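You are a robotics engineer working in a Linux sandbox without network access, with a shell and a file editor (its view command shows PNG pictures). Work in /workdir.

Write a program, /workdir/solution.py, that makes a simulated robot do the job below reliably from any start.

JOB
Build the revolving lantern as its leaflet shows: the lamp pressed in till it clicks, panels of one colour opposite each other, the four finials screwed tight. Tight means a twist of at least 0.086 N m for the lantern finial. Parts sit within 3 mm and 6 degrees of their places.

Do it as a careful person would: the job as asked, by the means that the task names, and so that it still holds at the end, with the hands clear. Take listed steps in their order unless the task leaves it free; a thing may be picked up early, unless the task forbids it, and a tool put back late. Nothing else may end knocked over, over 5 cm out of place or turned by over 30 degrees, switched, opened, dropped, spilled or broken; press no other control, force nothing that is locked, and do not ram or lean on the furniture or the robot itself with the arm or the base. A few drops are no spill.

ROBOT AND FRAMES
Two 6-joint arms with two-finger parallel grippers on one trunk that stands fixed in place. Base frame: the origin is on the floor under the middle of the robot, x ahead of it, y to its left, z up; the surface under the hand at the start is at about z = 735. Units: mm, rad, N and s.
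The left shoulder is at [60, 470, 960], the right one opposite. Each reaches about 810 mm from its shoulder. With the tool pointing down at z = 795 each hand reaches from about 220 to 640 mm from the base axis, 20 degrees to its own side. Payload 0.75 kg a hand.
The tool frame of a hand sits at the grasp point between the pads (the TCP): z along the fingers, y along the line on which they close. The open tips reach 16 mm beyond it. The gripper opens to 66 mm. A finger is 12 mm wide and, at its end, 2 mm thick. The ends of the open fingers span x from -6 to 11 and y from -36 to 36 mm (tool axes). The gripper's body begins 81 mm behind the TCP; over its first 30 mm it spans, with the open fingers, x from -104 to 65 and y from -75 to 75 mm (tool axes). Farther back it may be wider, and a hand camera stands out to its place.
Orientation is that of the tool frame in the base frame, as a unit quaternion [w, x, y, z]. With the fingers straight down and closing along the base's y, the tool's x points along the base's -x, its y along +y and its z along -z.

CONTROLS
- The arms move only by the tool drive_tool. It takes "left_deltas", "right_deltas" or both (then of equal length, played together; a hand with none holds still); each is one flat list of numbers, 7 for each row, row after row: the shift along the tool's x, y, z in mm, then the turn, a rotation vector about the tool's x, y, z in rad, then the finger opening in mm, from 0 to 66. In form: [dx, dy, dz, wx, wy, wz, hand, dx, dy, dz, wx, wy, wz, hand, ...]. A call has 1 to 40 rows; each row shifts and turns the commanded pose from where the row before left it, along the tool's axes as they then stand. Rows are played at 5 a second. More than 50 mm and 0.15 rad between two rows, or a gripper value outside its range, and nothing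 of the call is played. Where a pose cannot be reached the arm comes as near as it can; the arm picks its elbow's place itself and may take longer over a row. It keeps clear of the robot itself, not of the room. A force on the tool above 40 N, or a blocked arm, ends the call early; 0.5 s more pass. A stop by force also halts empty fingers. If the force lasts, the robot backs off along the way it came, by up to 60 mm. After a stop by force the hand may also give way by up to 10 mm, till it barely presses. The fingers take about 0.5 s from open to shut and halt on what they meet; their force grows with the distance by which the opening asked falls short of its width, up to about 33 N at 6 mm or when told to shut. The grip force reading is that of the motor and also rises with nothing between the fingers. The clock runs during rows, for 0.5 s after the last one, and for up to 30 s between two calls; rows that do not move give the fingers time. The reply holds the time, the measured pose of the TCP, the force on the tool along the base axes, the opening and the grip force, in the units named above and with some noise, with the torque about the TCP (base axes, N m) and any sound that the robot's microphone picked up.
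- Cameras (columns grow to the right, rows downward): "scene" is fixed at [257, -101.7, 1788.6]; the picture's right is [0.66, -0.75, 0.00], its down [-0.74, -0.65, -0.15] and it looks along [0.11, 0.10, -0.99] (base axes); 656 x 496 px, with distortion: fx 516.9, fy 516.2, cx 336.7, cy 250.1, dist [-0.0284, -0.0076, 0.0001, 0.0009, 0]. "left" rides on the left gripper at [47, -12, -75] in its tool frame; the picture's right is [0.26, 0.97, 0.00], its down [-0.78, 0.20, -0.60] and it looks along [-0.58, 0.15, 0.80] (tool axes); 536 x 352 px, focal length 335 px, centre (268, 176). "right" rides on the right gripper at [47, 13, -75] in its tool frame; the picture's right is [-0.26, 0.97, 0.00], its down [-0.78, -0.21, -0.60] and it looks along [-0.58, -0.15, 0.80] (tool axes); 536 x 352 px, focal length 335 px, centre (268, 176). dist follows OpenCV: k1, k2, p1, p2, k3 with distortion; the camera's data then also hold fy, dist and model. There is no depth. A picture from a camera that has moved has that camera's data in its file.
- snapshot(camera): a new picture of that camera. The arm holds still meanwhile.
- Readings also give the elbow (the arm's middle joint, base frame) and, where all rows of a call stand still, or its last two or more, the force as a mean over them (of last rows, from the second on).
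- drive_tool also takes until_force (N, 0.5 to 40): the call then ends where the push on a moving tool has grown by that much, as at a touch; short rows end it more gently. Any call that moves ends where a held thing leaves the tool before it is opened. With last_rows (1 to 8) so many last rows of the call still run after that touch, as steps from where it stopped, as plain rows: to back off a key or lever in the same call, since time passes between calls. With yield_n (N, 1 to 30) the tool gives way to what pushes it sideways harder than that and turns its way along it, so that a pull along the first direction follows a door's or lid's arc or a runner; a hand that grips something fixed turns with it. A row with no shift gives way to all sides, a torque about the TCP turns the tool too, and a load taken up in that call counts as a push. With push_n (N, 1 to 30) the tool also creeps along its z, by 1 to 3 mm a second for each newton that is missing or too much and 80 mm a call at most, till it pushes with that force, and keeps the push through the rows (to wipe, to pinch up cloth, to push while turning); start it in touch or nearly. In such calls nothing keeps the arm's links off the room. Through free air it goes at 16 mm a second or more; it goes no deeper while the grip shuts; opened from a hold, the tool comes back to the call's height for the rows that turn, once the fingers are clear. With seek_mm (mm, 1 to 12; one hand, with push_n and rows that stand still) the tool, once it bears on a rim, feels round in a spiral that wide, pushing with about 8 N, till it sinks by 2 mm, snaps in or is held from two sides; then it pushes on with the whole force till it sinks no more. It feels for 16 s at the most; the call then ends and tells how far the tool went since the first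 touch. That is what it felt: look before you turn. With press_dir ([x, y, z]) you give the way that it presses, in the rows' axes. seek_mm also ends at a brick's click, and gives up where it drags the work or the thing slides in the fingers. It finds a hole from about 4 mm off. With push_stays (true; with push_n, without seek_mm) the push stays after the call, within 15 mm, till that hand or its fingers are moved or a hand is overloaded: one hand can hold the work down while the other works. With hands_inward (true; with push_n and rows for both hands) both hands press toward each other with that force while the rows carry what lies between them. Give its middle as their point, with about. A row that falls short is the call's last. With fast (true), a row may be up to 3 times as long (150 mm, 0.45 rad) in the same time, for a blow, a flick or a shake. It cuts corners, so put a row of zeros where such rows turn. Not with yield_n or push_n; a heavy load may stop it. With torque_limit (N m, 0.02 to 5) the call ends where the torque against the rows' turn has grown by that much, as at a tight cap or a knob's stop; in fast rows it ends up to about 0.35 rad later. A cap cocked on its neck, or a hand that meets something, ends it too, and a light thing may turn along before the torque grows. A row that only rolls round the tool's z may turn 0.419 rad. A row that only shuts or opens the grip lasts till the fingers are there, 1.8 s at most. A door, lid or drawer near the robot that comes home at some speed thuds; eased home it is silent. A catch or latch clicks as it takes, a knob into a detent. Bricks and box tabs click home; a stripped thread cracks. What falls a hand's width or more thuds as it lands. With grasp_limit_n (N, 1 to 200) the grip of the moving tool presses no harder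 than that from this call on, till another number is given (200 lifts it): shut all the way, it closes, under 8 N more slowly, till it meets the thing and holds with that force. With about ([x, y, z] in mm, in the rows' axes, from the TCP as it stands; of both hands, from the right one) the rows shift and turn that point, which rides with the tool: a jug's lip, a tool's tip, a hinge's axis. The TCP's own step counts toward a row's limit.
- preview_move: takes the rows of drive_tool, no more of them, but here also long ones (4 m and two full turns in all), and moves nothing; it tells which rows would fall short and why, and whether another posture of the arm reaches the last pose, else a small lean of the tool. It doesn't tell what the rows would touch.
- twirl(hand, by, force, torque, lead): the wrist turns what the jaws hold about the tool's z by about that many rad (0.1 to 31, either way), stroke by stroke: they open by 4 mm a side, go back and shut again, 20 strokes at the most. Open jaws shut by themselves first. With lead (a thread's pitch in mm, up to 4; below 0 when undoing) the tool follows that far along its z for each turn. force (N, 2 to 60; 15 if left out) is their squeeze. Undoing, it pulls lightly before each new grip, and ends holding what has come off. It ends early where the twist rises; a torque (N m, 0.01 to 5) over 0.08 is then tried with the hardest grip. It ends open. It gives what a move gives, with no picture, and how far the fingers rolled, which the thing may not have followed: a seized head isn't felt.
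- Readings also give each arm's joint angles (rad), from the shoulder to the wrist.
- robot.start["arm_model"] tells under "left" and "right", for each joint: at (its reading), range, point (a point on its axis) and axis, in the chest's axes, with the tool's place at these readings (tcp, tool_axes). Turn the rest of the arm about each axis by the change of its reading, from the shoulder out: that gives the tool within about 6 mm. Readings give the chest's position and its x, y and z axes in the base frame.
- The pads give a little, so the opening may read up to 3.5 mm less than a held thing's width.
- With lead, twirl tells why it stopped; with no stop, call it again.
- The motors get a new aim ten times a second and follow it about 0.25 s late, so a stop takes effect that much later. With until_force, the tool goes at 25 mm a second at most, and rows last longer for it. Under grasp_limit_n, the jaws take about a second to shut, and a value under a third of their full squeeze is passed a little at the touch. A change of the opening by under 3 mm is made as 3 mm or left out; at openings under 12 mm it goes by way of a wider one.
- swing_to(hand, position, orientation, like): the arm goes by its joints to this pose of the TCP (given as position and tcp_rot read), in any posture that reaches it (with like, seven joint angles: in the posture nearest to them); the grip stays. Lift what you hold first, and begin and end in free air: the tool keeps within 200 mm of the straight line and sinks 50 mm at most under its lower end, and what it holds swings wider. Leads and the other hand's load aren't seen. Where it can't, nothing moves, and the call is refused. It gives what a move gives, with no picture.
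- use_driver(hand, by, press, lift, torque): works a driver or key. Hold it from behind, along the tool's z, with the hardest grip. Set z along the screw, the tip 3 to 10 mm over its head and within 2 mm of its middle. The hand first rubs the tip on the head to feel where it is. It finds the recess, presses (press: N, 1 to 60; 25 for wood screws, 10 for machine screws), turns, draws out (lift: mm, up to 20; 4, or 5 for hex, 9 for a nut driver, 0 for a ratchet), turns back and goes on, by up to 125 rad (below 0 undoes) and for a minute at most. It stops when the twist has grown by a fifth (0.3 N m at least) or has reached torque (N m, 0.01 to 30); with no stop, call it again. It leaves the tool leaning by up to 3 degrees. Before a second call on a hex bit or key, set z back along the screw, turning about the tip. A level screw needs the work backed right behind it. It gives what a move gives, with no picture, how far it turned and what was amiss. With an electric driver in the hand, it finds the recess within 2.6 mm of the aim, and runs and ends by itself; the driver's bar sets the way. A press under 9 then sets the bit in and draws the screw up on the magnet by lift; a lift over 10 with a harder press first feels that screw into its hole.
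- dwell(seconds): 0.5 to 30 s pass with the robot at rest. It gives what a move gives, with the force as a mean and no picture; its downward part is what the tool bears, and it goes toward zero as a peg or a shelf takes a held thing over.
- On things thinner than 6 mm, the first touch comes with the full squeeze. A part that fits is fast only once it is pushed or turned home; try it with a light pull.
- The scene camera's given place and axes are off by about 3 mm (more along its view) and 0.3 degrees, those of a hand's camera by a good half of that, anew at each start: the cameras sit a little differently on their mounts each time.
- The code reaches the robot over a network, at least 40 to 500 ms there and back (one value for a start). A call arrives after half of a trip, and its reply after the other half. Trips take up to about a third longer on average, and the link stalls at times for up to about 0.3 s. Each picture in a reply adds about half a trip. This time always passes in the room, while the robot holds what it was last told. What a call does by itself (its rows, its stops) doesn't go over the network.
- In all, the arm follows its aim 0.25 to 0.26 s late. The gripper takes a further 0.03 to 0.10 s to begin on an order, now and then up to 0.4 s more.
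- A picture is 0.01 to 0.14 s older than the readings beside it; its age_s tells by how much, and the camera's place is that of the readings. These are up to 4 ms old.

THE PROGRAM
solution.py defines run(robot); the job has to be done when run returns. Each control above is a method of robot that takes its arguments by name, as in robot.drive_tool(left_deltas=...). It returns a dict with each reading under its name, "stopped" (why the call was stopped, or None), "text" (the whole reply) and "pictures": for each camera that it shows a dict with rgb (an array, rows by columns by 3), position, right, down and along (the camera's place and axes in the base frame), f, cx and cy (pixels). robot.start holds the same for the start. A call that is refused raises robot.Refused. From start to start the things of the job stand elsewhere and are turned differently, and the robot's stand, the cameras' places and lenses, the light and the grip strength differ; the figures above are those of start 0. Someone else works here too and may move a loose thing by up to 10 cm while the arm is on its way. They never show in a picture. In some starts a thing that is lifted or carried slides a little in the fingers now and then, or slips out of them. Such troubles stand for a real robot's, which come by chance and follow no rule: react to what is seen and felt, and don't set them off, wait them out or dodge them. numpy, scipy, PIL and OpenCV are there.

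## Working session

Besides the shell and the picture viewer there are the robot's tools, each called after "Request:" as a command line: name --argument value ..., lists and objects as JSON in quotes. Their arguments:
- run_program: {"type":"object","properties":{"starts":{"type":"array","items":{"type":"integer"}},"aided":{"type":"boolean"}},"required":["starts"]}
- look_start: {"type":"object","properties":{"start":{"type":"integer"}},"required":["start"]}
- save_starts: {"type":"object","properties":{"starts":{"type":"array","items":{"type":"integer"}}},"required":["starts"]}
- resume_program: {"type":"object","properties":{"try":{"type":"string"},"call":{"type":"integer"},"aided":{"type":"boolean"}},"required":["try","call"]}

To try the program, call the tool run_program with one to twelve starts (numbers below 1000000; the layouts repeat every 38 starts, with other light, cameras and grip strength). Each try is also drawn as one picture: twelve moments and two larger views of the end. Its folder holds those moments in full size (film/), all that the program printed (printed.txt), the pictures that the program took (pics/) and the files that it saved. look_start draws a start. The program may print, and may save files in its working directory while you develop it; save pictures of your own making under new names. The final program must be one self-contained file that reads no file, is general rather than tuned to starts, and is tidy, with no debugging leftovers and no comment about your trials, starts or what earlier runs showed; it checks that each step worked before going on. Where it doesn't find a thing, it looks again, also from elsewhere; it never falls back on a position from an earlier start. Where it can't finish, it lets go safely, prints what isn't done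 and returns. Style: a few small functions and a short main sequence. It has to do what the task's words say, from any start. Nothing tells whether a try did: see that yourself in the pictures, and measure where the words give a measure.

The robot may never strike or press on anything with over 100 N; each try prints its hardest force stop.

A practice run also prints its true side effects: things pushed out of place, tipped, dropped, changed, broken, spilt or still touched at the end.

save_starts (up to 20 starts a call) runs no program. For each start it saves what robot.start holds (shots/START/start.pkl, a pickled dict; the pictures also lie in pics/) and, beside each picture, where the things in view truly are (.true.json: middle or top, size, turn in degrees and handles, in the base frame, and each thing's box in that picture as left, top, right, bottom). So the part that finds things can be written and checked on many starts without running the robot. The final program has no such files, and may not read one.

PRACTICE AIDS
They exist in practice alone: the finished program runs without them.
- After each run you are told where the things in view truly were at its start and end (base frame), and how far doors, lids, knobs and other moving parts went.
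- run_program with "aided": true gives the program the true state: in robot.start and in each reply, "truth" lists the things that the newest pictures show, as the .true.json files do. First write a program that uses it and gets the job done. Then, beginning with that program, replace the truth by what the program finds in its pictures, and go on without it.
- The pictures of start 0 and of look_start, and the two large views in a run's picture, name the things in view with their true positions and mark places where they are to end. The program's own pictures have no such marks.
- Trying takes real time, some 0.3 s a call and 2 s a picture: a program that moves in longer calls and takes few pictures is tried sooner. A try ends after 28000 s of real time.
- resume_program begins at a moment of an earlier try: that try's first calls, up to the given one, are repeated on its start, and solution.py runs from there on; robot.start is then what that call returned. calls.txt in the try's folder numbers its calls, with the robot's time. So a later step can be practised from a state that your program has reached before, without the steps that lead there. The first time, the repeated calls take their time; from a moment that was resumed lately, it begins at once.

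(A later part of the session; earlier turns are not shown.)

```bash
cd /workdir && cat src/g_world.py src/h_survey.py
```

```text
# ---------------------------------------------------------------- the work place: what is where, and ways through it

PARKED = {"left": pointing((270, 560, 1010), 25), "right": pointing((270, -560, 1010), -25)}
SIGHT = unit([0, -0.14, 1])
SWEEP = [(350, -300), (350, -80), (550, -80), (550, -300), (380, 120), (400, 320), (560, 100), (420, -520)]


class Workshop:
    def __init__(self, robot):
        self.robot = robot
        self.arms = self.left, self.right = Arm(robot, "left"), Arm(robot, "right")
        self.things, self.bench, self.newest, self.scene_shift = [], None, None, np.zeros(3)

    def other(self, arm):
        return self.right if arm is self.left else self.left

    def resting(self, *but):
        return [t for t in self.things if t not in (*but, self.left.held, self.right.held)]

    @property
    def base(self):
        return next(t for t in self.things if t.kind is BASE)

    def loose(self, *kinds):
        """The things of these kinds that are not yet part of the lantern; one that is in a hand comes first."""
        things = [t for t in self.things if t.kind in kinds and t.seat is None]
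        return sorted(things, key=lambda t: t not in (self.left.held, self.right.held))

    def mounted(self):
        return [t for t in self.things if t.seat is not None]

    def mount(self, thing, seat):
        thing.seat, thing.pose, self.newest = seat, self.base.pose @ seat, thing

    def move_lantern(self, T):
        for thing in self.mounted():
            thing.pose = T @ thing.seat

    def top_at(self, points):
        """Height of the board or the table under points."""
        p = apply(inv(self.bench.pose), points)[..., :2]
        return np.where(((p > BOARD.min(0)[:2]) & (p < BOARD.max(0)[:2])).all(-1), BOARD_Z, TABLE_Z)

    def obstacles(self, *but):
        return [TABLE, self.bench.body, PLATFORM] + [t.body for t in self.resting(*but)]

    # -- moving

    def room(self, arm, q, obstacles, opening=None):
        return min(clearance(shape, at, obstacles) for shape, at in arm.bodies(q, opening))

    def raised(self, arm, q, height):
        """The posture q with the tool lifted to a height, and drawn in as far as that needs."""
        T = tool_at(arm.side, q)
        inward = unit((SHOULDER[arm.side] - T[:3, 3]) * (1, 1, 0))
        options = (arm.solve(pose(UP * (height - T[2, 3]) + inward * d) @ T) for d in range(0, 200, 15))
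        return q if height <= T[2, 3] else next((o for o in options if o is not None), q)

    def route(self, arm, goal, obstacles):
        start = arm.joints
        ends = [(tool_at(arm.side, q)[:3, 3], self.room(arm, q, obstacles)) for q in (start, goal)]

        def clear(q, margin):
            here = tool_at(arm.side, q)[:3, 3]
            need = min(margin, *(room - 2 + margin / 160 * np.linalg.norm(here - end) for end, room in ends))
            return self.room(arm, q, obstacles) > need

        def stepped_out(q):
            options = [arm.solve(pose(step) @ tool_at(arm.side, q)) for step in circle(25, 20, 8)]
            return max([q] + [o for o in options if o is not None], key=lambda o: self.room(arm, o, obstacles))

        for margin, detour in ((16, False), (12, True), (6, False), (6, True)):
            first, last = map(stepped_out, (start, goal)) if detour else (start, goal)
            for height in (0, 830, 870, 910, 950, 1000, 1050, 1110):
                stations = [start, first, self.raised(arm, first, height), self.raised(arm, last, height), last, goal]
                path = joint_path(arm.side, stations)
                if all(clear(q, margin) for a, b in zip([start] + path, path) for q in ((a + b) / 2, b)):
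                    return path
        return None

    def travel(self, arm, T, opening=None, rest=0):
        """Take the tool to a pose by a free way; the other arm makes room if it has to."""
        goal, other = arm.solve(T, -0.02), self.other(arm)
        if goal is None:
            raise Trouble(f"the {arm.side} arm can't reach {T[:3, 3].round()}")
        if opening is not None:
            arm.opening = opening
        path = None
        if other.held or self.room(arm, goal, other.bodies()) > 25:
            path = self.route(arm, goal, self.obstacles() + other.bodies())
        if path is None and T is not PARKED[arm.side]:
            self.park(other)
            path = self.route(arm, goal, self.obstacles() + other.bodies())
        if path is None:
            raise Trouble(f"no free way for the {arm.side} arm")
        arm.follow(path, rest=rest)

    def park(self, *arms):
        for arm in arms:
            if np.linalg.norm(gap(arm.pose, PARKED[arm.side])[:3]) > 40:
                self.travel(arm, PARKED[arm.side])

    # -- looking

    def scene_view(self, picture=None):
        picture = picture or self.robot.snapshot(camera="scene")["pictures"]["scene"]
        return View(picture, pose(self.scene_shift) @ camera_of(picture))

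    def viewpoints(self, arm, point, distance, tilts=(-20, 0, 20, 40)):
        """The arm's postures in which its camera looks at a point between the open fingers."""
        for bearing, tilt in itertools.product(range(0, 360, 15), tilts):
            T = pointing(point, bearing, tilt) @ pose(-apply(arm.mount, SIGHT * distance))
            if arm.solve(T, 0.03) is not None:
                yield arm.solve(T)

    def look_at(self, point, distance, arms=None, but=()):
        """A picture of a point, from a free and unhindered viewpoint close to the arm's posture."""
        obstacles, options = self.obstacles(), []
        aims = np.array(point) + np.vstack([circle(12, 8, 5), [0, 0, 4]])
        for arm, further in itertools.product(arms or self.arms, (0, 60, 130)):
            for q in self.viewpoints(arm, point, distance + further):
                away = np.abs(q - arm.joints) @ (1, 1, 1, 0.6, 0.6, 0.4)
                eye = (tool_at(arm.side, q) @ arm.mount)[:3, 3]
                options.append((away + further / 50 + angle(eye - point, UP) / 30, arm, q, eye))
        for allowed in (0, 3, 6):
            for _, arm, q, eye in sorted(options, key=lambda o: o[0]):
                hidden = sum(shape.hides(apply(inv(at), aims), apply(inv(at), eye)) for shape, at in self.obstacles(*but))
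                if np.count_nonzero(hidden) <= allowed and self.room(arm, q, obstacles, 66) > 20:
                    self.travel(arm, tool_at(arm.side, q), None if arm.held else 66.0, rest=1)
                    return arm.view()
        raise Trouble(f"no view of {np.round(point)}")

    def known(self, *but):
        """The solids that hide what stands on the board."""
        return moved(self.bench.pose, [LEAFLET] + HOLDERS) + [s for t in self.resting(*but) for s in t.solids]

    def candidates(self, view, thing, centre, span):
        """Poses at which the view shows something like the thing, best first."""
        level = np.r_[centre[:2], self.top_at(centre)]
        for score, T in search(view, thing.kind, thing.kind.rests, level, span, self.known(thing)):
            heart = apply(T, thing.kind.heart)
            ray = heart - view.camera[:3, 3]
            if score > 0.45:
                yield pose(ray / ray[2] * (self.top_at(heart) - level[2])) @ T

    def spot(self, view, thing, span=30):
        """Measure the thing's pose, if the view shows it near where it is thought to be."""
        guess = next(self.candidates(view, thing, thing.heart, span), None)
        if guess is None:
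            return False
        trial = Thing(thing.kind, guess)
        uneven = np.ptp(self.top_at(apply(guess, thing.kind.shape.corners))) > 0
        slack = (6, 6, 5, 8, 8, 10) if uneven else (6, 6, 1, 1, 1, 10)
        found, T = best_fit(view, trial, pose(trial.heart), slack, [t.body for t in self.resting(thing)])
        if found > 0.3:
            thing.pose = T
        return found > 0.3

    def confirm(self, view, thing, enough=0.35):
        """Improve the thing's pose, if the view shows it there."""
        found, T = best_fit(view, thing, pose(thing.heart), (3, 3, 1, 1, 1, 2), self.obstacles(thing)[1:])
        if found > enough:
            thing.pose = T
        return found > enough

    def inspect(self, thing, arms=None):
        view = self.look_at(thing.heart, 120 + 1.5 * thing.kind.shape.radius, arms, [thing])
        return self.spot(view, thing) or self.confirm(view, thing, 0.6)

    def wide_views(self, *places):
        """Views of the whole work place with the area that each serves; first those of the given places."""
        for place in places:
            yield self.look_at(place, 400), place, 150
        self.park(*self.arms)
        yield self.scene_view(), np.array([480, -60, BOARD_Z]), (260, 540)
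        for x, y in SWEEP:
            place = np.array([x, y, BOARD_Z])
            yield self.look_at(place, 400), place, 160

    def locate(self, thing, arms=None):
        """Look closely at the thing; if it isn't there, hunt for it."""
        if self.inspect(thing, arms):
            return
        last = thing.pose
        for view, centre, span in self.wide_views(np.r_[thing.heart[:2], BOARD_Z]):
            for thing.pose in list(self.candidates(view, thing, centre, span))[:1]:
                if self.inspect(thing):
                    return
        thing.pose = last
        raise Trouble(f"the {thing.kind.name} wasn't found")


# ---------------------------------------------------------------- getting to know the place

def find_bench_and_base(shop):
    """Find the racks and the base with the scene camera."""
    for arm in shop.arms:
        arm.follow(joint_path(arm.side, [arm.joints, arm.solve(PARKED[arm.side])]))
    views = [shop.scene_view(), shop.scene_view(shop.robot.start["pictures"]["scene"])]
    hits = [(*search(v, RACKS, RACKS.rests, np.array([370, 40, BOARD_Z]), (110, 130))[0], v) for v in views]
    score, T, view = max(hits, key=lambda hit: hit[0])
    racks = Thing(RACKS, T)
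    refine([view], [(racks, pose(racks.heart), (9, 9, 0.3, 0.1, 0.1, 3))], reaches=(3, 2, 2, 1.5))
    shop.bench = Thing(BENCH, racks.pose)
    shop.things = [Thing(kind, racks.pose @ T) for kind, T in RACKED]
    hits = [search(v, BASE, BASE.rests, np.array([500, -60, BOARD_Z]), (220, 340), shop.known())[0] for v in views]
    shop.things.append(Thing(BASE, max(hits, key=lambda hit: hit[0])[1]))
    return shop.things[-1], views


def varied_viewpoints(shop, arm, point, count):
    """Postures that look at a point and differ as much as they can."""
    obstacles = shop.obstacles()
    options = [q for d in (230, 340) for q in shop.viewpoints(arm, point, d, (-25, 0, 25))]
    options = [q for q in options if abs(q[3]) < 1.2 and tool_at(arm.side, q)[2, 3] > 870
               and shop.room(arm, q, obstacles, 66) >= 30]
    chosen = [min(options, key=lambda q: np.abs(q[3::2]).sum())]
    while len(chosen) < count:
        chosen.append(max(options, key=lambda q: min(np.linalg.norm((q - c) * (1, 1, 1, 1, 1, 0.5)) for c in chosen)))
    return sorted(chosen, key=lambda q: q[5])


def sight_base(arm, base):
    """One measurement for the calibration, or None."""
    view = arm.view()
    rests = [turn("z", heading(base.pose[:3, 0]) + a) for a in range(-12, 13, 3)]
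    seen = Thing(BASE, search(view, BASE, rests, base.pose[:3, 3], 70)[0][1])
    found, weights = refine([view], [(seen, pose(seen.pose[:3, 3]), (30, 30, 30, 8, 8, 8))],
                            reaches=(9, 8, 7, 6, 5, 4, 4, 3, 3, 2, 2, 1.5, 1.5, 1.5))
    spread = np.linalg.inv(weights) + np.diag([0.2] * 3 + [0.002] * 3) ** 2
    whiten = np.linalg.cholesky(np.linalg.inv(spread)).T
    return (arm, arm.read, inv(view.camera) @ seen.pose, view.camera, whiten) if found[0] > 0.4 else None


def fit_arms(shop, sightings, rough):
    """Set the joints' offsets and the cameras' mounts that explain the sightings. Gives the base's pose and the misses."""
    spread = np.r_[10, 10, 0.5, np.radians([0.1, 0.1, 2]),
                   np.tile(np.r_[np.radians([1.5, 1, 1, 3, 3, 3]), 2, 2, 2, np.radians([0.2] * 3)], 2)]

    def misses(x):
        x = x * spread
        for arm, values in zip(shop.arms, x[6:].reshape(2, 12)):
            arm.offsets, arm.mount = values[:6], nudged(MOUNT[arm.side], values[6:])
        return np.array([whiten @ gap(camera @ seen, camera @ inv(tool_at(arm.side, read + arm.offsets) @ arm.mount)
                                      @ nudged(rough, x[:6])) for arm, read, seen, camera, whiten in sightings])

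    x = least_squares(lambda x: np.r_[misses(x).ravel(), x], np.zeros(30), loss="soft_l1", f_scale=2.5).x
    return nudged(rough, x[:6] * spread[:6]), np.linalg.norm(misses(x), axis=1)


def calibrate(shop, base):
    """Learn from views of the base where the hands truly are. Gives whether the views agreed."""
    rough, sightings = base.pose, []
    for arm in shop.arms:
        for q in varied_viewpoints(shop, arm, base.heart, 6):
            shop.travel(arm, tool_at(arm.side, q), rest=1)
            sightings += filter(None, [sight_base(arm, base)])
            if sightings:
                base.pose, misses = fit_arms(shop, sightings, rough)
        shop.park(arm)
    good = [sum(s[0] is arm and miss < 7 for s, miss in zip(sightings, misses)) for arm in shop.arms] if sightings else [0]
    if min(good) < 5:
        return False
    shop.scene_shift += base.pose[:3, 3] - rough[:3, 3]
    for thing in shop.resting(base) + [shop.bench]:
        thing.pose = pose(base.pose[:3, 3] - rough[:3, 3]) @ thing.pose
    return True


def find_loose_parts(shop):
    wanted = [ROOF, DRUM, LAMP] + [FINIAL] * 4
    for view, centre, span in shop.wide_views():
        for kind in dict.fromkeys(wanted):
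            for T in list(shop.candidates(view, Thing(kind, None), centre, span)):
                thing = Thing(kind, T)
                if kind in wanted and clearance(*thing.body, [t.body for t in shop.things]) > -1 \
                        and all(np.linalg.norm(t.heart - thing.heart) > 22 for t in shop.things):
                    shop.things.append(thing)
                    wanted.remove(kind)
        if not wanted:
            return
    raise Trouble("not found: " + ", ".join(kind.name for kind in wanted))


def sight_racks(shop):
    """Measure the racks with the left hand's camera."""
    racks = Thing(RACKS, shop.bench.pose)
    view = shop.look_at(apply(racks.pose, (110, 80, 50)), 400, [shop.left])
    racks.pose = search(view, RACKS, RACKS.rests, racks.heart, 25)[0][1]
    refine([view], [(racks, pose(racks.heart), (4, 4, 1, 0.2, 0.2, 1))])
    shop.bench.pose = racks.pose
    for thing, (_, holder) in zip(shop.things, RACKED):
        thing.pose = racks.pose @ holder
    for panel in sorted(shop.loose(PANEL), key=lambda panel: yellowness(shop, view, panel))[:2]:
        panel.red = True


def yellowness(shop, view, panel):
    """The share of yellow in what the view shows of a panel's faces."""
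    face = [(x, 0, z) for x in range(-36, 37, 6) for z in range(20, 95, 6)]
    points, eye = apply(panel.pose, face), view.camera[:3, 3]
    points = points[view.sees(points)]
    for shape, at in shop.obstacles(panel):
        points = points[~shape.hides(apply(inv(at), points), apply(inv(at), eye))]
    if len(points) < 12:
        raise Trouble("a panel's colour doesn't show")
    columns, rows = view.project(points).round().astype(int).T
    NOTE("yellow", len(points), view.colours["gold"][rows, columns].mean())
    return view.colours["gold"][rows, columns].mean()
```

```bash
cd /workdir && cat src/i_handle.py src/j_pass.py
```

```text
# ---------------------------------------------------------------- taking things up and putting them down

@dataclass
class Grasp:
    arm: Arm
    tool: np.ndarray
    grip: np.ndarray
    width: float
    opening: int


def pinches(thing):
    """(point, bearing of the fingers' faces or None for any, width, cost) for the places to pinch a thing."""
    kind, along = thing.kind, thing.pose[:3, 2]
    if kind is BASE:
        walls = [thing.pose @ turn("z", a) for a in (0, 90, 180, 270)]
        return [(apply(T, (s, 50, 22)), heading(T[:3, 0]), kind.width, abs(s) / 30) for T in walls for s in (0, -18, 18)]
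    if thing.upright and kind is POST:
        return [(apply(thing.pose, (0, 0, z)), heading(thing.pose[:3, k]), kind.width, abs(z - 48) / 40)
                for k in (0, 1) for z in (48, 56)]
    if thing.upright and kind is PANEL:
        return [(apply(thing.pose, (s, 0, z)), heading(thing.pose[:3, 0]), kind.width, abs(z - 55) / 40)
                for s in (-34, 34) for z in (55, 75)]
    if thing.upright:
        return [(thing.heart, None, kind.width, 0)]
    places = [(0, kind.width)] + [(-12, 28), (9, 28), (26, 18), (47, 3), (63, 9)] * (kind is LAMP)
    return [(thing.heart + s * along, heading(along), width, abs(s) / 15) for s, width in places]


def strain(q):
    """How awkward a posture is."""
    return abs(q[3]) / 3 + abs(q[5]) / 12 + max(0, 0.4 - q[4]) * 3 + max(0, 0.95 - q[2]) * 3


def postures(thing, arm, tilts, skews, rolls):
    """(cost, pinch frame, the same without its skew, width, opening) for ways to take the thing, plainest first."""
    options = []
    for point, facing, width, cost in pinches(thing):
        ways = [(b, 0) for b in range(0, 360, 15)] if facing is None else \
            itertools.product((facing, facing + 180), skews)
        for (bearing, skew), tilt, roll in itertools.product(ways, tilts, rolls):
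            frame = pointing(point, bearing + skew, tilt, roll)
            q = arm.solve(frame @ shift(z=-10))
            if q is not None:
                options.append((cost + abs(skew) / 20 + abs(tilt) / 45 + abs(roll) / 12 + strain(q), frame,
                                pointing(point, bearing, tilt, roll), width, min(66, round(width + 13 + abs(skew) / 5))))
    return sorted(options, key=lambda o: o[0])


def grasps(shop, thing, arm, tilts, skews=(0,), rolls=(0,), obstacles=None):
    """The grasps that the arm can reach by a free approach, the plainest first."""
    obstacles = obstacles or shop.obstacles(thing)
    for _, frame, straight, width, opening in postures(thing, arm, tilts, skews, rolls):
        tips = apply(frame, box(6.3, opening / 2 + 2.2, (16, 16)))
        short = (shop.top_at(tips) + 2 - tips[:, 2]).max() / -frame[2, 2]
        for back in (max(short, 6), max(short, 13)) if short < 14.5 else ():
            if fits(arm, [frame @ shift(z=-back - d) for d in (0, 23, 46, 70)], opening, obstacles, thing):
                yield Grasp(arm, frame @ shift(z=-back), inv(straight @ shift(z=-back)) @ thing.pose, width, opening)
                break


def fits(arm, poses, opening, obstacles, thing=None):
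    """Whether the arm reaches each pose with its gripper clear; only its tips may come close to a top or the thing."""
    gripper = gripper_shape(arm.side, opening)
    return all(arm.solve(T, 0.01) is not None for T in poses) and all(
        clearance(gripper, T, obstacles[2:], 5) > 4 and clearance(gripper, T, obstacles[:2], 5) > 1.2
        and (thing is None or clearance(gripper, T, [thing.body], 5) > 1) for T in poses)


def site(shop):
    """Where the lantern is built: on the board, close to the right arm and in view of the left."""
    y = max(BOARD[0, 1] + 78, -215 - shop.bench.pose[1, 3])
    return pose(apply(shop.bench.pose, (max(BOARD[0, 0] + 78, 335 - shop.bench.pose[0, 3]), y, 0)),
                shop.bench.pose[:3, :3])


def landings(shop, thing, grasp, attitude):
    """(cost, pose) for the free, level places where the grasp can set the thing down, the handiest first."""
    arm, kind, obstacles, options = grasp.arm, thing.kind, shop.obstacles(thing), []
    spots = apply(shop.bench.pose, [(x, y, 0) for x in range(-50, 300, 25) for y in range(-720, 120, 25)])
    spots[:, 2] = shop.top_at(spots)
    obstacles += [(TOWER, site(shop))] * (arm is shop.right)
    around = obstacles[2:]
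    for shape, at in around:
        spots = spots[shape.depth(apply(inv(at), spots + 8 * UP)) > 38]
    outward = (spots - SHOULDER["right"]) * (1, 1, 0)
    far = np.linalg.norm(outward, axis=1)
    for yaw in range(0, 360, 15):
        T = turn("z", yaw) @ attitude
        T = shift(*-apply(T, kind.heart)[:2], -apply(T, kind.shape.corners)[:, 2].min()) @ T
        foot = spots[:, None] + apply(T, kind.shape.corners[::5]) + unit(apply(T, kind.shape.corners[::5])) * 12
        level = (np.ptp(shop.top_at(foot), axis=1) == 0) & (apply(inv(shop.bench.pose), foot)[..., 0].min(1) > -76)
        wrist = apply(T @ inv(grasp.grip), (0, 0, -HAND)) + spots - SHOULDER[arm.side]
        cost = np.abs(far - 370) / 70 + np.abs(spots[:, 1] + 480) / 200
        if T[2, 2] < 0.5:
            cost += np.abs(unit(outward) @ T[:3, 2] - np.where(far < 440, 1, -1))
        options += [(c, pose(s) @ T) for c, s, w in zip(cost[level], spots[level], wrist[level]) if w @ w < 592 ** 2]
    for cost, T in sorted(options, key=lambda o: o[0]):
        tool = T @ inv(grasp.grip)
        q = arm.solve(tool, 0.02)
        way = [tool, shift(z=45) @ tool, tool @ shift(z=-35), tool @ shift(z=-70)]
        if q is not None and strain(q) < 0.9 and clearance(kind.shape, T, around) > 26 \
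                and clearance(kind.shape, shift(z=12) @ T, obstacles[1:2]) > 11 and fits(arm, way, grasp.opening, obstacles):
            yield cost, T


def raising_grasps(shop, thing, obstacles=None):
    """Grasps of a lying thing at half a right angle, from its top end, so that it can be set on its foot."""
    for grasp in grasps(shop, thing, shop.right, (45, -45), obstacles=obstacles):
        if abs(angle(grasp.tool[:3, 2], -thing.pose[:3, 2]) - 45) < 9 and grasp.width == thing.kind.width:
            yield grasp


def plan_standing_up(shop, thing):
    for grasp in raising_grasps(shop, thing):
        for _, goal in landings(shop, thing, grasp, np.eye(4)):
            return grasp, goal
    return None


def plan_fetching(shop, thing):
    """Any grasp, and a place from which the right arm gets on better."""
    skews = (0, 10, -10, 20, -20, 32, -32, 45, -45) + ((60, -60, 75, -75, 90) if thing.kind is FINIAL else ())
    attitude, obstacles = np.eye(4) if thing.upright else turn("y", 90), shop.obstacles(thing)
    for arm in (shop.right, shop.left):
        ways = grasps(shop, thing, arm, (0, 15, -15, 30, -30, 45, -45, 53, -52, 60), skews, (0, 12, -12, 24, -24))
        for grasp in itertools.islice(ways, 20):
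            for _, goal in itertools.islice(landings(shop, thing, grasp, attitude), 12):
                there = Thing(thing.kind, goal)
                if arm is shop.right and not there.upright:
                    onward = raising_grasps(shop, there, obstacles)
                else:
                    onward = grasps(shop, there, shop.right, (0, 20, -20) if arm is shop.left else (0,), obstacles=obstacles)
                if np.linalg.norm(there.heart - thing.heart) > 20 and any(onward):
                    return grasp, goal
    raise NoWay(f"no way to take the {thing.kind.name}")


def reach_and_close(arm, thing, tool, width, within):
    """Go in along the fingers and shut them; if they don't meet the thing's width, go back."""
    before, opening = arm.pose, arm.opening
    try:
        arm.line(tool @ shift(z=-28))
        arm.line(tool, step=8)
        arm.settle(tool, within, 3)
        arm.set_opening(0, grasp_limit_n=thing.kind.squeeze)
        if not max(width - 6, 0.4) < arm.width < width + 9:
            raise Trouble(f"the fingers missed the {thing.kind.name}")
    except Trouble:
        arm.set_opening(opening)
        arm.line(before)
        raise


def pick(shop, thing, grasp):
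    arm, heart = grasp.arm, thing.heart
    shop.travel(arm, grasp.tool @ shift(z=-70), grasp.opening, rest=1)
    if not shop.confirm(arm.view(), thing):
        raise Trouble(f"the {thing.kind.name} isn't where it was")
    tool = pose((thing.heart - heart) * (1, 1, 0)) @ grasp.tool
    reach_and_close(arm, thing, tool, grasp.width, 1.3)
    slip = inv(arm.pose) @ tool[:, 3]
    arm.held, arm.grip = thing, shift(slip[0], 0, slip[2]) @ grasp.grip


def let_go(arm, opening, back=70):
    arm.held = None
    arm.set_opening(opening)
    arm.line(arm.pose @ shift(z=-back))


def put_down(shop, arm, T, opening):
    shop.travel(arm, shift(z=45) @ T @ inv(arm.grip), rest=1)
    before = arm.grip
    arm.check_grip(arm.view())
    tool = T @ inv(arm.grip)
    if arm.solve(tool) is None:
        tool = T @ inv(before)
    arm.line(shift(z=8) @ tool)
    arm.line(shift(z=-0.5) @ tool, step=4, trust=0)
    thing = arm.held
    let_go(arm, opening)
    thing.pose = T


def carry(shop, thing, grasp, goal):
    pick(shop, thing, grasp)
    grasp.arm.line(grasp.arm.pose @ shift(z=-70), step=15)
    put_down(shop, grasp.arm, goal, grasp.opening)


def unload(shop, arm):
    """Set what the hand holds down at a free place."""
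    thing = arm.held
    grasp = Grasp(arm, arm.pose, arm.grip, arm.width, min(66, round(arm.width + 14)))
    attitude = np.eye(4) if thing.upright and thing.kind not in (POST, PANEL) else thing.kind.rests[-1]
    for _, goal in landings(shop, thing, grasp, attitude):
        return put_down(shop, arm, goal, grasp.opening)
    raise NoWay(f"no place to put the {thing.kind.name}")


def plumb_grasp(shop, thing):
    """A grasp from straight above that will still be free when the lantern has grown, or None."""
    obstacles = shop.obstacles(thing) + [(TOWER, site(shop))] * (thing.kind in (ROOF, FINIAL))
    return next(grasps(shop, thing, shop.right, (0,), obstacles=obstacles), None) if thing.upright else None


def in_the_way(shop, thing):
    return clearance(BASE.shape, site(shop), [thing.body], 60) < 22


def next_move(shop, thing):
    """The carry that brings the thing closer to standing within the right arm's reach; None once it does."""
    if thing.upright:
        handy = angle(thing.pose[:3, 2], UP) < 4 and plumb_grasp(shop, thing) and not in_the_way(shop, thing)
        return None if handy else plan_fetching(shop, thing)
    return plan_standing_up(shop, thing) or plan_fetching(shop, thing)


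def make_handy(shop, thing):
    """Stand the thing up where the right hand can take it from straight above."""
    for arm in shop.arms:
        if arm.held:
            unload(shop, arm)
    for _ in range(6):
        shop.locate(thing)
        move = next_move(shop, thing)
        if move is None:
            return
        carry(shop, thing, *move)
    raise Trouble(f"the {thing.kind.name} didn't come to stand")


def plan_base_move(shop, base):
    for grasp in grasps(shop, base, shop.right, (0, 15, 30, -15, 45, -30), (0, 15, -15, 30, -30)):
        for yaw in sorted(range(0, 360, 90), key=lambda a: abs(wrap(a - heading(base.pose[:3, 0])))):
            goal = site(shop) @ turn("z", yaw)
            way = [shift(z=up) @ goal @ inv(grasp.grip) for up in (0, 45)]
            if fits(shop.right, way, grasp.opening, shop.obstacles(base)):
                return grasp, goal
    raise Trouble("no way to take the base")


# ---------------------------------------------------------------- from the racks to the right hand

MEETINGS = [(400, -130, 900), (340, -130, 900), (420, -180, 900), (330, -60, 900)]


def top_grips(kind):
    """Poses of a post or a panel in the hand that holds it by its top, the straight ones first."""
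    height, yaws = (98, range(0, 360, 90)) if kind is POST else (100, (0, 180))
    return [inv(pointing((0, 0, height), yaw, tilt)) for tilt in (0, 12, -12, 24, -24) for yaw in yaws]


def meeting(shop, thing, left_grip, right_grip, opening, apart):
    """A pose of the thing at which both hands can hold it at once, or None."""
    (left, right), options = shop.arms, []
    if clearance(gripper_shape("left", opening), inv(left_grip), [(gripper_shape("right", opening), inv(right_grip))]) < apart:
        return None
    for point, yaw in itertools.product(MEETINGS, range(0, 360, 15)):
        T = pose(point) @ turn("z", yaw)
        postures_ = [arm.solve(T @ inv(grip) @ shift(z=-back), 0.1 - back / 1000)
                     for arm, grip in ((left, left_grip), (right, right_grip)) for back in (0, 70)]
        if all(q is not None for q in postures_):
            options.append((strain(postures_[0]) + strain(postures_[2]), T, postures_[0], postures_[2]))
    for _, T, left_joints, right_joints in sorted(options, key=lambda o: o[0])[:8]:
        there = left.bodies(left_joints, opening)[:2]
        if min(clearance(*body, there) for body in right.bodies(right_joints, opening)[:2]) > apart - 1 \
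                and all(clearance(*body, shop.obstacles(thing)) > 20 for body in there + [(thing.kind.shape, T)]):
            return T
    return None


def plan_passing(shop, thing, grips):
    """A grasp by the left hand from which the right hand can take the thing with one of the grips."""
    obstacles, opening = shop.obstacles(thing), thing.kind.width + 13
    for skews, tilt in itertools.product(((0,), (6, -6), (12, -12), (18, -18)), (-68, 75, -60, 68, -52, 60, -45, 52, -38)):
        for grasp in grasps(shop, thing, shop.left, (tilt,), skews):
            if fits(shop.left, [shift(z=up) @ grasp.tool for up in (15, 30)], grasp.opening, obstacles) \
                    and any(meeting(shop, thing, grasp.grip, grip, opening, 11) is not None for grip in grips):
                return grasp
    raise NoWay(f"no way to pass the {thing.kind.name} from hand to hand")


def pass_over(shop, thing, seats):
    """The left hand takes the thing by its side and gives it to the right hand, which takes it by its top."""
    (left, right), opening = shop.arms, thing.kind.width + 13

    def effort(grip):
        ways = [right.solve(shop.base.pose @ seat @ inv(grip), 0.05) for seat in seats]
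        return min([strain(q) for q in ways if q is not None], default=99) + angle(grip[:3, 2], -UP) / 20

    grips = sorted((grip for grip in top_grips(thing.kind) if effort(grip) < 9), key=effort)
    if left.held is not thing:
        pick(shop, thing, plan_passing(shop, thing, grips))
        left.line(shift(z=30) @ left.pose, step=8)
    meetings = ((grip, meeting(shop, thing, left.grip, grip, opening, apart)) for apart in (11, 7) for grip in grips)
    grip, T = next((m for m in meetings if m[1] is not None), (None, None))
    if T is None:
        raise NoWay(f"the hands can't meet at the {thing.kind.name}")
    shop.travel(left, T @ inv(left.grip))
    shop.travel(right, thing.pose @ inv(grip) @ shift(z=-60), opening, rest=1)
    if not left.check_grip(right.view(), (3, 3, 3, 1.5, 3, 1.5), left.bodies()[:1]):
        raise Trouble(f"the {thing.kind.name} doesn't show in the left hand")
    reach_and_close(right, thing, thing.pose @ inv(grip), thing.kind.width, 1)
    right.hold(thing)
    let_go(left, opening + 8)
```

```bash
cd /workdir && cat src/k_fit.py src/l_screw.py src/m_main.py; cat rig.py h.py last.sh
```

```text
# ---------------------------------------------------------------- fitting parts to the lantern

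ON_BOARD = (2.5, 2.5, 0.7, 0.4, 0.4, 1.5)
PECKS = [(0, 0)] * 3 + [tuple(r * circle(1, 0, 8)[k, :2]) for r in (1.3, 2.6) for k in (0, 4, 2, 6, 1, 5, 3, 7)]


def frame_of(shop):
    """The base and the parts that sit firmly on it, as one thing, and the bodies of the other things."""
    parts = [t for t in shop.mounted() if t.kind in (BASE, POST, ROOF)]
    shape = Shape([s for t in parts for s in moved(t.seat, t.kind.shape.solids)],
                  [line for t in parts for line in moved(t.seat, t.kind.shape.lines)])
    lantern = Thing(Kind("lantern", shape, BASE.marks, BASE.rests, heart=BASE.heart), shop.base.pose)
    return lantern, [t.body for t in shop.resting(*parts)]


def find_lantern(shop):
    """Measure where the lantern stands, with a free hand; if it has been moved, hunt for it."""
    lantern, before = frame_of(shop)[0], shop.base.pose
    arms = [arm for arm in shop.arms[::-1] if not arm.held][:1]
    for distance, span in ((330, 40), (480, 140)):
        view = shop.look_at(apply(before, (0, 0, 80)), distance, arms or None, but=shop.mounted())
        lantern.pose = search(view, lantern.kind, lantern.kind.rests, before[:3, 3], span)[0][1]
        lantern.pose = lantern.pose @ turn("z", 90 * round(heading((inv(lantern.pose) @ before)[:3, 0]) / 90))
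        found, T = best_fit(view, lantern, pose(lantern.heart), (5, 5, 1, 0.5, 0.5, 4), shop.obstacles(*shop.mounted()))
        if found > 0.45:
            return shop.move_lantern(T)
    raise Trouble("the lantern wasn't found")


def tool_over(shop, seat, up, aside=(0, 0)):
    return shop.base.pose @ seat @ shift(*aside, up) @ inv(shop.right.grip)


def watch(shop, seat, entry, bearing):
    """Bring the left hand's camera to look across the lantern at the seat's mouth, about along the bearing."""
    left, right = shop.arms
    around = shop.obstacles() + [body for up in (0, entry + 30)
                                 for body in right.bodies(joints_for("right", tool_over(shop, seat, up)))]
    mouth = apply(shop.base.pose @ seat, (0, 0, entry + 15))
    options = [(abs(wrap(heading(tool_at("left", q)[:3, 2]) - bearing)) / 20 + strain(q) + d / 50, q)
               for d in (220, 270, 330) for q in shop.viewpoints(left, mouth, d, (15, 30, 42))]
    for _, q in sorted(options, key=lambda o: o[0] + angle(tool_at("left", o[1])[:3, 2], UP) / 20):
        if shop.room(left, q, around, 66) >= 30:
            return shop.travel(left, tool_at("left", q), 66.0)
    raise Trouble("no view from the side")


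def measure(shop):
    """Fit the part in the right hand, and the lantern, to new pictures by both hands."""
    arm, (lantern, around) = shop.right, frame_of(shop)
    views = [arm.view(), shop.left.view()]
    if not arm.check_grip(views[0], around=around + [lantern.body]):
        raise Trouble(f"the {arm.held.kind.name} sits askew in the hand")
    part = Thing(arm.held.kind, arm.held.pose)
    found, _ = refine(views, [(part, arm.pose, IN_HAND), (lantern, pose(lantern.heart), ON_BOARD)], around)
    if found[1] < 0.4:
        raise Trouble("the lantern isn't where it was")
    arm.held.pose = part.pose
    arm.hold(arm.held)
    shop.move_lantern(lantern.pose)


def height_over(shop, seat):
    """How far the highest corner of the held part's foot is above its place."""
    corners = shop.right.held.kind.shape.corners
    foot = corners[corners[:, 2] < corners[:, 2].min() + 0.1]
    height = (apply(inv(shop.base.pose @ seat) @ shop.right.held.pose, foot) - foot)[:, 2].max()
    NOTE("height", round(height, 1), gap(tool_over(shop, seat, 0), shop.right.pose))
    return height


def easiest(shop, seat, step):
    """The seat, turned by so many steps that it suits the right arm best."""
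    def effort(seat):
        q = shop.right.solve(tool_over(shop, seat, 0))
        return 99 if q is None else strain(q)

    return min((seat @ turn("z", a) for a in range(0, 360, step)), key=effort)


def lower_home(shop, seat):
    """Lower the part till it bears on its seat; if it sticks, press a little harder. Gives whether it got there."""
    for depth in (2, 5):
        shop.right.press(tool_over(shop, seat, 0), depth)
        measure(shop)
        if height_over(shop, seat) < 2.5:
            return True
    return False


def press_home(shop, seat):
    """Press harder and harder till a click is heard. Gives whether it was."""
    arm = shop.right
    for depth in range(2, 19, 2):
        if any("snap" in sound or "click" in sound for sound in arm.sounds):
            return True
        arm.press(tool_over(shop, seat, 0), depth, step=4)
        NOTE("press", depth, gap(tool_over(shop, seat, 0), arm.pose))
    return False


def set_in(shop, seat, entry, finish=lower_home, bearing=-60, above=30, dodge=0):
    """Feel the part in the right hand into its seat, which it begins to enter `entry` mm above it.

    It comes down `dodge` mm beside its line and goes in only once both cameras show it in the seat's mouth.
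    """
    arm, probe = shop.right, min(6, entry + 1.5)
    shop.travel(arm, tool_over(shop, seat, entry + above, (0, dodge)))
    watch(shop, seat, entry, bearing)
    measure(shop)
    arm.sounds.clear()
    if dodge:
        arm.line(tool_over(shop, seat, entry + 5, (0, dodge)), step=10)
        measure(shop)
        arm.settle(tool_over(shop, seat, entry + 5, (0, dodge)), 1, 2, arm.grip[:3, 3])
    for aside in PECKS:
        arm.line(tool_over(shop, seat, entry + 5, aside), step=6)
        measure(shop)
        arm.settle(tool_over(shop, seat, entry + 4, aside), 1.3, 2, arm.grip[:3, 3])
        arm.line(tool_over(shop, seat, entry - probe, aside), step=3, trust=0)
        NOTE("peck", np.round(aside, 1), gap(tool_over(shop, seat, entry - probe), arm.pose))
        measure(shop)
        if height_over(shop, seat) < entry - min(probe, entry) / 2 and finish(shop, seat):
            return
    arm.line(tool_over(shop, seat, entry + above), step=10)
    raise Trouble(f"the {arm.held.kind.name} didn't go in")


def check_seated(shop, part):
    found, T = best_fit(shop.right.view(), part, pose(part.heart), (2, 2, 1, 2, 2, 2), shop.obstacles(part)[1:])
    NOTE("left", part.kind.name, round(found, 2), gap(part.pose, T))
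    if found < 0.3:
        part.seat = None
        raise Trouble(f"the {part.kind.name} didn't stay in its place")


def release(shop, seat, back=60):
    """Take the push off the part, leave it in its seat and see that it stays there."""
    arm, part = shop.right, shop.right.held
    arm.line(arm.pose, trust=0)
    shop.mount(part, seat)
    let_go(arm, min(66, part.kind.width + 13), back)
    part.pose = shop.base.pose @ seat
    check_seated(shop, part)


# ---------------------------------------------------------------- screwing a finial down

STROKE = 1.5 * np.pi
FREE_RUN, MOST_RUN = 25, 75
TWISTS = (0.1, 0.12, 0.12)


def over_stud(arm, finial, wrist):
    """The tool's pose on the finial's axis with the tips just clear of the roof and the last joint at an angle."""
    q = joints_for(arm.side, finial.pose @ pointing((0, 0, 20), 0))
    return tool_at(arm.side, np.r_[q[:5], wrist + arm.offsets[5]])


def open_round(arm, finial):
    arm.opening = 32.0
    arm.line(over_stud(arm, finial, arm.read[5]), rest=1)


def grip_anew(arm, finial):
    """Swing back by three quarters of a turn: the fingers then shut across their last grip and centre the finial."""
    open_round(arm, finial)
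    arm.roll(-STROKE / 2 - arm.read[5])
    arm.settle(over_stud(arm, finial, arm.read[5]), 1.2, 2)
    arm.set_opening(0)
    if arm.width < 14:
        raise Trouble("the fingers lost the finial")


def come_back_to(shop, finial):
    """Bring the fingers round a finial that is on its stud already."""
    arm = shop.right
    tool = over_stud(arm, finial, 0)
    shop.travel(arm, tool @ shift(z=-50), 32.0, rest=1)
    check_seated(shop, finial)
    reach_and_close(arm, finial, tool, FINIAL.width, 1)


def screw_tight(arm, finial, free_run):
    """Turn stroke by stroke, slowly after the free run, till the twist stops the wrist again and again at one place."""
    turned, stops = 0, 0
    while stops < len(TWISTS):
        if turned > MOST_RUN:
            raise Trouble("the finial doesn't get tight")
        if arm.read[5] > STROKE / 2 - 0.1:
            grip_anew(arm, finial)
        before, slow = arm.read[5], turned > free_run
        arm.press(arm.pose, 3 if slow else 2)
        through = arm.roll(STROKE / 2 - before, 0.04 if stops else 0.1 if slow else 0.4, torque_limit=TWISTS[stops])
        turned += max(arm.read[5] - before, 0.2)
        stops = 0 if through else stops + 1 if arm.read[5] - before < 0.4 else 1
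        NOTE("roll", round(turned, 2), stops, round(arm.read[5] - before, 2), arm.width, apply(inv(finial.pose), arm.pose[:3, 3]))


# ---------------------------------------------------------------- the steps of the job

def survey(shop):
    base, _ = find_bench_and_base(shop)
    if not calibrate(shop, base):
        raise Trouble("the views of the base disagree")
    find_loose_parts(shop)
    shop.things[9:] = sorted(shop.things[9:], key=lambda t: np.linalg.norm(t.heart - SHOULDER["right"]))


def set_base(shop):
    base = shop.base
    if shop.right.held is base:
        put_down(shop, shop.right, min((site(shop) @ turn("z", a) for a in range(0, 360, 90)),
                                       key=lambda T: angle(T[:3, 0], base.pose[:3, 0])), 27)
    for thing in shop.loose(ROOF, DRUM, LAMP, FINIAL):
        if in_the_way(shop, thing):
            make_handy(shop, thing)
    shop.locate(base, [shop.right])
    if np.linalg.norm(gap(base.pose, site(shop))[:2]) > 15 or abs(wrap(heading(base.pose[:3, 0]), 90)) > 8:
        carry(shop, base, *plan_base_move(shop, base))
        shop.locate(base, [shop.right])
    base.pose = base.pose @ turn("z", -90 * round(heading(base.pose[:3, 0]) / 90))
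    base.seat = np.eye(4)


def lay_out(shop):
    """Stand the loose parts within reach; one that is hemmed in by the racks waits till they are empty."""
    for thing in shop.loose(ROOF, DRUM, LAMP, FINIAL):
        try:
            make_handy(shop, thing)
        except NoWay as why:
            print("for now:", why)
    sight_racks(shop)


def take_from_above(shop, kind):
    thing, arm = shop.loose(kind)[0], shop.right
    if arm.held is not thing:
        make_handy(shop, thing)
        pick(shop, thing, plumb_grasp(shop, thing))
        arm.line(shift(z=50) @ arm.pose, step=12)
    return thing


def fit_lamp(shop):
    take_from_above(shop, LAMP)
    seat = easiest(shop, shift(z=12.5), 15)
    set_in(shop, seat, 7.7, press_home)
    release(shop, seat, 90)


def fit_drum(shop):
    take_from_above(shop, DRUM)
    seat = easiest(shop, shift(z=39), 15)
    set_in(shop, seat, 9.5, above=75)
    release(shop, seat)


def free_seat(shop, kind, seats):
    taken = [t.seat[:2, 3] for t in shop.mounted() if t.kind is kind]
    return next(s for s in seats if all(np.linalg.norm(s[:2, 3] - place) > 9 for place in taken))


def fit_post(shop):
    post = shop.loose(POST)[0]
    seat = free_seat(shop, POST, [turn("z", a) @ shift(50, 50, 31) @ turn("z", 180) for a in (0, 90, 180, 270)])
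    if shop.right.held is not post:
        pass_over(shop, post, [seat])
    set_in(shop, seat, 18)
    release(shop, seat)


def fit_panel(shop):
    panel = shop.loose(PANEL)[0]
    seat = free_seat(shop, PANEL, [turn("z", a) @ shift(0, 50, 31) for a in ((180, 0) if panel.red else (90, 270))])
    if shop.right.held is not panel:
        pass_over(shop, panel, [seat, seat @ turn("z", 180)])
    seat = easiest(shop, seat, 180)
    set_in(shop, seat, 105, bearing=-80 if panel.red else -35, dodge=7)
    release(shop, seat)


def fit_roof(shop):
    take_from_above(shop, ROOF)
    seat = easiest(shop, shift(z=136), 90)
    set_in(shop, seat, 16)
    release(shop, seat)


def start_finial(shop):
    finial = take_from_above(shop, FINIAL)
    seat = free_seat(shop, FINIAL, [turn("z", a) @ shift(50, 50, 144) for a in (0, 180, 90, 270)])
    set_in(shop, easiest(shop, seat @ shift(z=4.2), 15), 3.8)
    shop.mount(finial, seat)


def tighten_finial(shop):
    finial, arm = shop.newest, shop.right
    if finial.seat is None:
        start_finial(shop)
        finial = shop.newest
    fresh, arm.held = arm.held is finial, None
    if not fresh:
        come_back_to(shop, finial)
    screw_tight(arm, finial, FREE_RUN if fresh else 0)
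    open_round(arm, finial)
    arm.line(arm.pose @ shift(z=-60))
    check_seated(shop, finial)


STEPS = [("find the parts", survey), ("set the base ready", set_base), ("lay out the parts", lay_out),
         ("press in the lamp", fit_lamp), ("hang the drum", fit_drum), *[("set in a post", fit_post)] * 4,
         *[("slide in a panel", fit_panel)] * 4, ("lay on the roof", fit_roof),
         *[("put a finial on", start_finial), ("screw a finial tight", tighten_finial)] * 4]


def back_off(shop):
    """After trouble: empty hands open and draw back, and a hand that holds a part lifts it."""
    for arm in shop.arms[::-1]:
        if shop.room(arm, arm.joints, shop.obstacles() + shop.other(arm).bodies()) < 12:
            with contextlib.suppress(Trouble):
                if not arm.held:
                    arm.set_opening(min(66, max(arm.width + 14, 32)))
                arm.line(shift(z=40) @ arm.pose if arm.held else arm.pose @ shift(z=-50), step=12)


def attempt(shop, step, tries=4):
    for _ in range(tries):
        try:
            step(shop)
            return True
        except Trouble as trouble:
            print("trouble:", trouble)
            NOTE("TROUBLE", trouble)
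            back_off(shop)
            with contextlib.suppress(Trouble):
                if shop.mounted():
                    shop.park(*[arm for arm in shop.arms if arm.held and shop.room(arm, arm.joints, [(TOWER, shop.base.pose @ shift(z=100))]) < 30])
                    find_lantern(shop)
    return False


def run(robot):
    shop, steps = Workshop(robot), list(STEPS)
    while steps and attempt(shop, steps[0][1]):
        steps.pop(0)
    shop.park(*shop.arms)
    print("not done: " + ", ".join(name for name, _ in steps) if steps else "the lantern is built")
"""dev harness: logging robot, state save/restore"""
import sys; sys.path.insert(0,'/workdir')
import h
from h import *
class Log:
    def __init__(s,robot): s.r=robot; s.start=robot.start; s.Refused=robot.Refused; s.n=0; s.t=robot.start.get('time_s',0); s.npic=0; s.truth=None
    def __getattr__(s,name):
        def call(**k):
            r=getattr(s.r,name)(**k); s.n+=1; s.t=r.get('time_s',s.t)
            if r.get('truth'): s.truth=r['truth']
            extra={a:b for a,b in r.items() if not a.startswith(('left','right','chest')) and a not in('text','pictures','time_s','truth','stops so far') and not a.startswith('stopped in') and b}
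            if extra: say('  >>',name,extra)
            open('replies.txt','a').write('#%d %s %s\n%s\n'%(s.n,name,{a:(b if 'deltas' not in a else len(b)//7) for a,b in k.items()},r['text']))
            return r
        return call
LOG=None; VIEWS=[]
def say(*a): print('[%d %.0fs]'%(LOG.n,LOG.t),*a,file=open('log.txt','a'))
_vi=View.__init__
def _init(self,picture,camera,hand=()):
    _vi(self,picture,camera,hand); self.picture=picture; self.no=LOG.n if LOG else 0
View.__init__=_init
def pack(shop): return dict(n=LOG.n,newest=shop.things.index(shop.newest) if shop.newest else None,things=[(t.kind.name,t.pose,{k:v for k,v in vars(t).items() if k not in('kind','pose')}) for t in shop.things],bench=None if shop.bench is None else shop.bench.pose,shift=shop.scene_shift,
    arms=[dict(offsets=a.offsets,mount=a.mount,opening=a.opening,held=shop.things.index(a.held) if a.held else None,grip=a.grip,aim=a.aim,read=a.read,width=a.width) for a in shop.arms])
KINDS={k.name:k for k in (BASE,ROOF,DRUM,LAMP,FINIAL,POST,PANEL,BENCH,RACKS)}
def unpack(shop,d):
    shop.things=[Thing(KINDS[n],T) for n,T,_ in d['things']]; shop.bench=Thing(BENCH,d['bench']); shop.scene_shift=d['shift']
    for t,e in zip(shop.things,d['things']): vars(t).update(e[2])
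    if d.get('newest') is not None: shop.newest=shop.things[d['newest']]
    for a,e in zip(shop.arms,d['arms']): vars(a).update(e); a.held=None if e['held'] is None else shop.things[e['held']]
def save(shop,tag): pickle.dump(pack(shop),open('state_%s.pkl'%tag,'wb')); say('SAVED',tag)
SHOP=[None]
h.NOTE=lambda *a: say('NOTE',*[x*[1,1,1,57.3,57.3,57.3] if np.shape(x)==(6,) else x for x in a],SHOP[0].right.reply['right_contact_force'])
def keep(view,tag,things=(),around=()):
    if LOG is None: return
    os.makedirs('v',exist_ok=True); name='v/%04d_%s'%(view.no,tag)
    pickle.dump(dict(picture={k:v for k,v in view.picture.items() if k!='rgb'},png=cv2.imencode('.jpg',view.picture['rgb'],[1,97,cv2.IMWRITE_JPEG_SAMPLING_FACTOR,cv2.IMWRITE_JPEG_SAMPLING_FACTOR_444])[1],camera=view.camera,hand=[(round(2*np.abs(s.corners[:,1]).min()-1),T) for s,T in view.hand],state=pack(SHOP[0]),things=[(t.kind.name,t.pose) for t in things]),open(name+'.pkl','wb'))
class R0: start=pickle.load(open('/workdir/shots/0/start.pkl','rb'))
def loadview(f):
    d=pickle.load(open(f,'rb')); d['picture']['rgb']=cv2.imdecode(d['png'],1)
    v=View(d['picture'],d['camera'],[(finger_shape(w),T) for w,T in d['hand']])
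    for s,T in v.hand: v.blind|=v.covered(moved(T,fingers(d['hand'][0][0],root=box(27,(4,32),(-46,-50)))),2)
    shop=Workshop(R0)
    if d['state']['bench'] is not None: unpack(shop,d['state'])
    things=[Thing(frame_of(shop)[0].kind if n=='lantern' else KINDS[n],T) for n,T in d['things']]
    return v,shop,things
_refine=h.refine
def refine_(views,free,around=(),*a,**k):
    before=[t.pose for t,_,_ in free]; r=_refine(views,free,around,*a,**k)
    if LOG and sys._getframe(1).f_code.co_name!='best_fit':
        for v in views: keep(v,free[0][0].kind.name.replace(' ',''),[t for t,_,_ in free],around)
        say('  fit v%s'%[v.no for v in views],'; '.join('%s %.2f %s d%s'%(t.kind.name,q,desc(t.pose),(inv(F)[:3,:3]@(t.heart-apply(b,t.kind.heart))).round(1)) for (t,F,_),q,b in zip(free,r[0],before)))
    return r
h.refine=refine_
_bf=h.best_fit
def bf(view,thing,frame,slack,around=(),drops=(0,)):
    f,T=_bf(view,thing,frame,slack,around,drops)
    if LOG and sys._getframe(2).f_code.co_name!='measure': keep(view,'b'+thing.kind.name,[Thing(thing.kind,T)]); say('  fit v%d %s %.2f %s d%s'%(view.no,thing.kind.name,f,desc(T),(apply(T,thing.kind.heart)-thing.heart).round(1)))
    return f,T
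h.best_fit=bf
_search=h.search
def search_(view,kind,*a,**k):
    r=_search(view,kind,*a,**k)
    if LOG:
        say('  search v%d'%view.no,kind.name,' '.join('%.2f'%s for s,_ in r[:4]),desc(r[0][1]))
        if r[0][0]<.55 or view.size[0]>600: keep(view,'s'+kind.name,[Thing(kind,r[0][1])])
    return r
h.search=search_
def begin(robot,state=None,n=0):
    global LOG
    LOG=Log(robot); LOG.n=n; shop=Workshop(LOG); SHOP[0]=shop
    if state: unpack(shop,pickle.load(open(glob.glob('/workdir/runs/%03d_*/state_%s.pkl'%state)[0],'rb')))
    return shop
def of(shop,kind): return [t for t in shop.things if t.kind is kind]

import functools,traceback
def brief(x):
    if isinstance(x,Thing): return x.kind.name+str(x.heart.round(0))
    if isinstance(x,Arm): return x.side
    if isinstance(x,Grasp): return 'G(%s %s tilt%.0f w%.0f)'%(x.arm.side,x.tool[:3,3].round(1),angle(x.tool[:3,2],-UP),x.width)
    if isinstance(x,np.ndarray) and x.shape==(4,4): return desc(x)
    if isinstance(x,(tuple,list)) and len(x)>=3: return '..'
    if isinstance(x,(tuple,list)): return '('+', '.join(map(brief,x))+')'
    if isinstance(x,Workshop): return ''
    return str(x)[:60]
def trace(*names):
    for name in names:
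        def w(f,name=name):
            @functools.wraps(f)
            def g(*a,**k):
                say('>',name,*map(brief,a),*['%s=%s'%(n,brief(v)) for n,v in k.items()]); t0=time.process_time()
                try: r=f(*a,**k)
                except Trouble as e: say('!',name,e); raise
                say('<',name,brief(r),*['%s w%.1f f%.0f'%(x.side,x.width,x.reply[x.side+'_gripper_force']) for x in a if isinstance(x,Arm)],'cpu%.0f'%(time.process_time()-t0)); return r
            return g
        setattr(h,name,w(getattr(h,name)))

def drive(robot,resume=None,until=99):
    """resume=(run,start,step index)"""
    global LOG
    shop=begin(robot); k=0
    if resume:
        d=pickle.load(open('/workdir/runs/%03d_start%d/state_%d.pkl'%resume,'rb')); unpack(shop,d); LOG.n=d['n']; k=resume[2]
    trace('pick','next_move','plan_base_move','plan_passing')
    f=h.fit_arms
    def fa(*a):
        r=f(*a); FA[:]=[desc(r[0]),r[1].round(1)]; return r
    h.fit_arms=fa
    try:
        while k<min(until,len(STEPS)):
            say('=== STEP',k,STEPS[k][0],'cpu',round(time.process_time()))
            ok=attempt(shop,STEPS[k][1])
            if k==0: say('cal',*FA,[np.degrees(a.offsets).round(1) for a in shop.arms],[(t.kind.name,t.heart.round()) for t in shop.things[8:]])
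            if not ok: say('FAILED',STEPS[k][0]); break
            k+=1; save(shop,k)
        if k>=len(STEPS): shop.park(*shop.arms); say('DONE')
    except Exception:
        say('CRASH',traceback.format_exc())
FA=[]
import sys,pickle,glob,json,time,os
sys.path.insert(0,'/workdir')
for _f in sorted(glob.glob('/workdir/src/*.py')): exec(compile(open(_f).read(),_f,'exec'))
def NOTE(*a): pass
np.set_printoptions(precision=2,suppress=True,linewidth=170)
from mont import mont
def draw(view,things,s=2,gamma=.8,roi=None,around=(),col=(0,255,0),blind=False):
    im=(view.layers['light'][...,::-1]/255.)**(2*gamma)*255
    if blind: im[view.blind]*=[1.8,1,1]
    im=cv2.resize(im.clip(0,255).astype(np.uint8),None,fx=s,fy=s,interpolation=cv2.INTER_CUBIC)
    for t in things:
        i=showing(view,t,[o.body for o in things if o is not t]+list(around))
        if len(i):
          for u in view.project(apply(t.pose,t.kind.shape.points[i])):
            x,y=np.round((u+.5)*s-.5).astype(int); im[max(y,0):y+2,max(x,0):x+2]=col
    if roi: x,y,w,h=[int(a*s) for a in roi]; im=im[max(y,0):y+h,max(x,0):x+w]
    return im
def desc(T): return '(%.1f %.1f %.1f | yaw %.1f lean %.1f>%.0f)'%(*T[:3,3],heading(T[:3,0]),angle(T[:3,2],UP),heading(T[:3,2]))
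#!/bin/bash
# usage: last.sh run-prefix [grep -v pattern]; env N W
d=$(ls -dt /workdir/runs/$1*/ | head -1); echo $d; grep -Ev "${2:-  search|  fit|NOTE roll|SAVED}" $d/log.txt | cut -c1-${W:-220} | tail -${N:-60}
```

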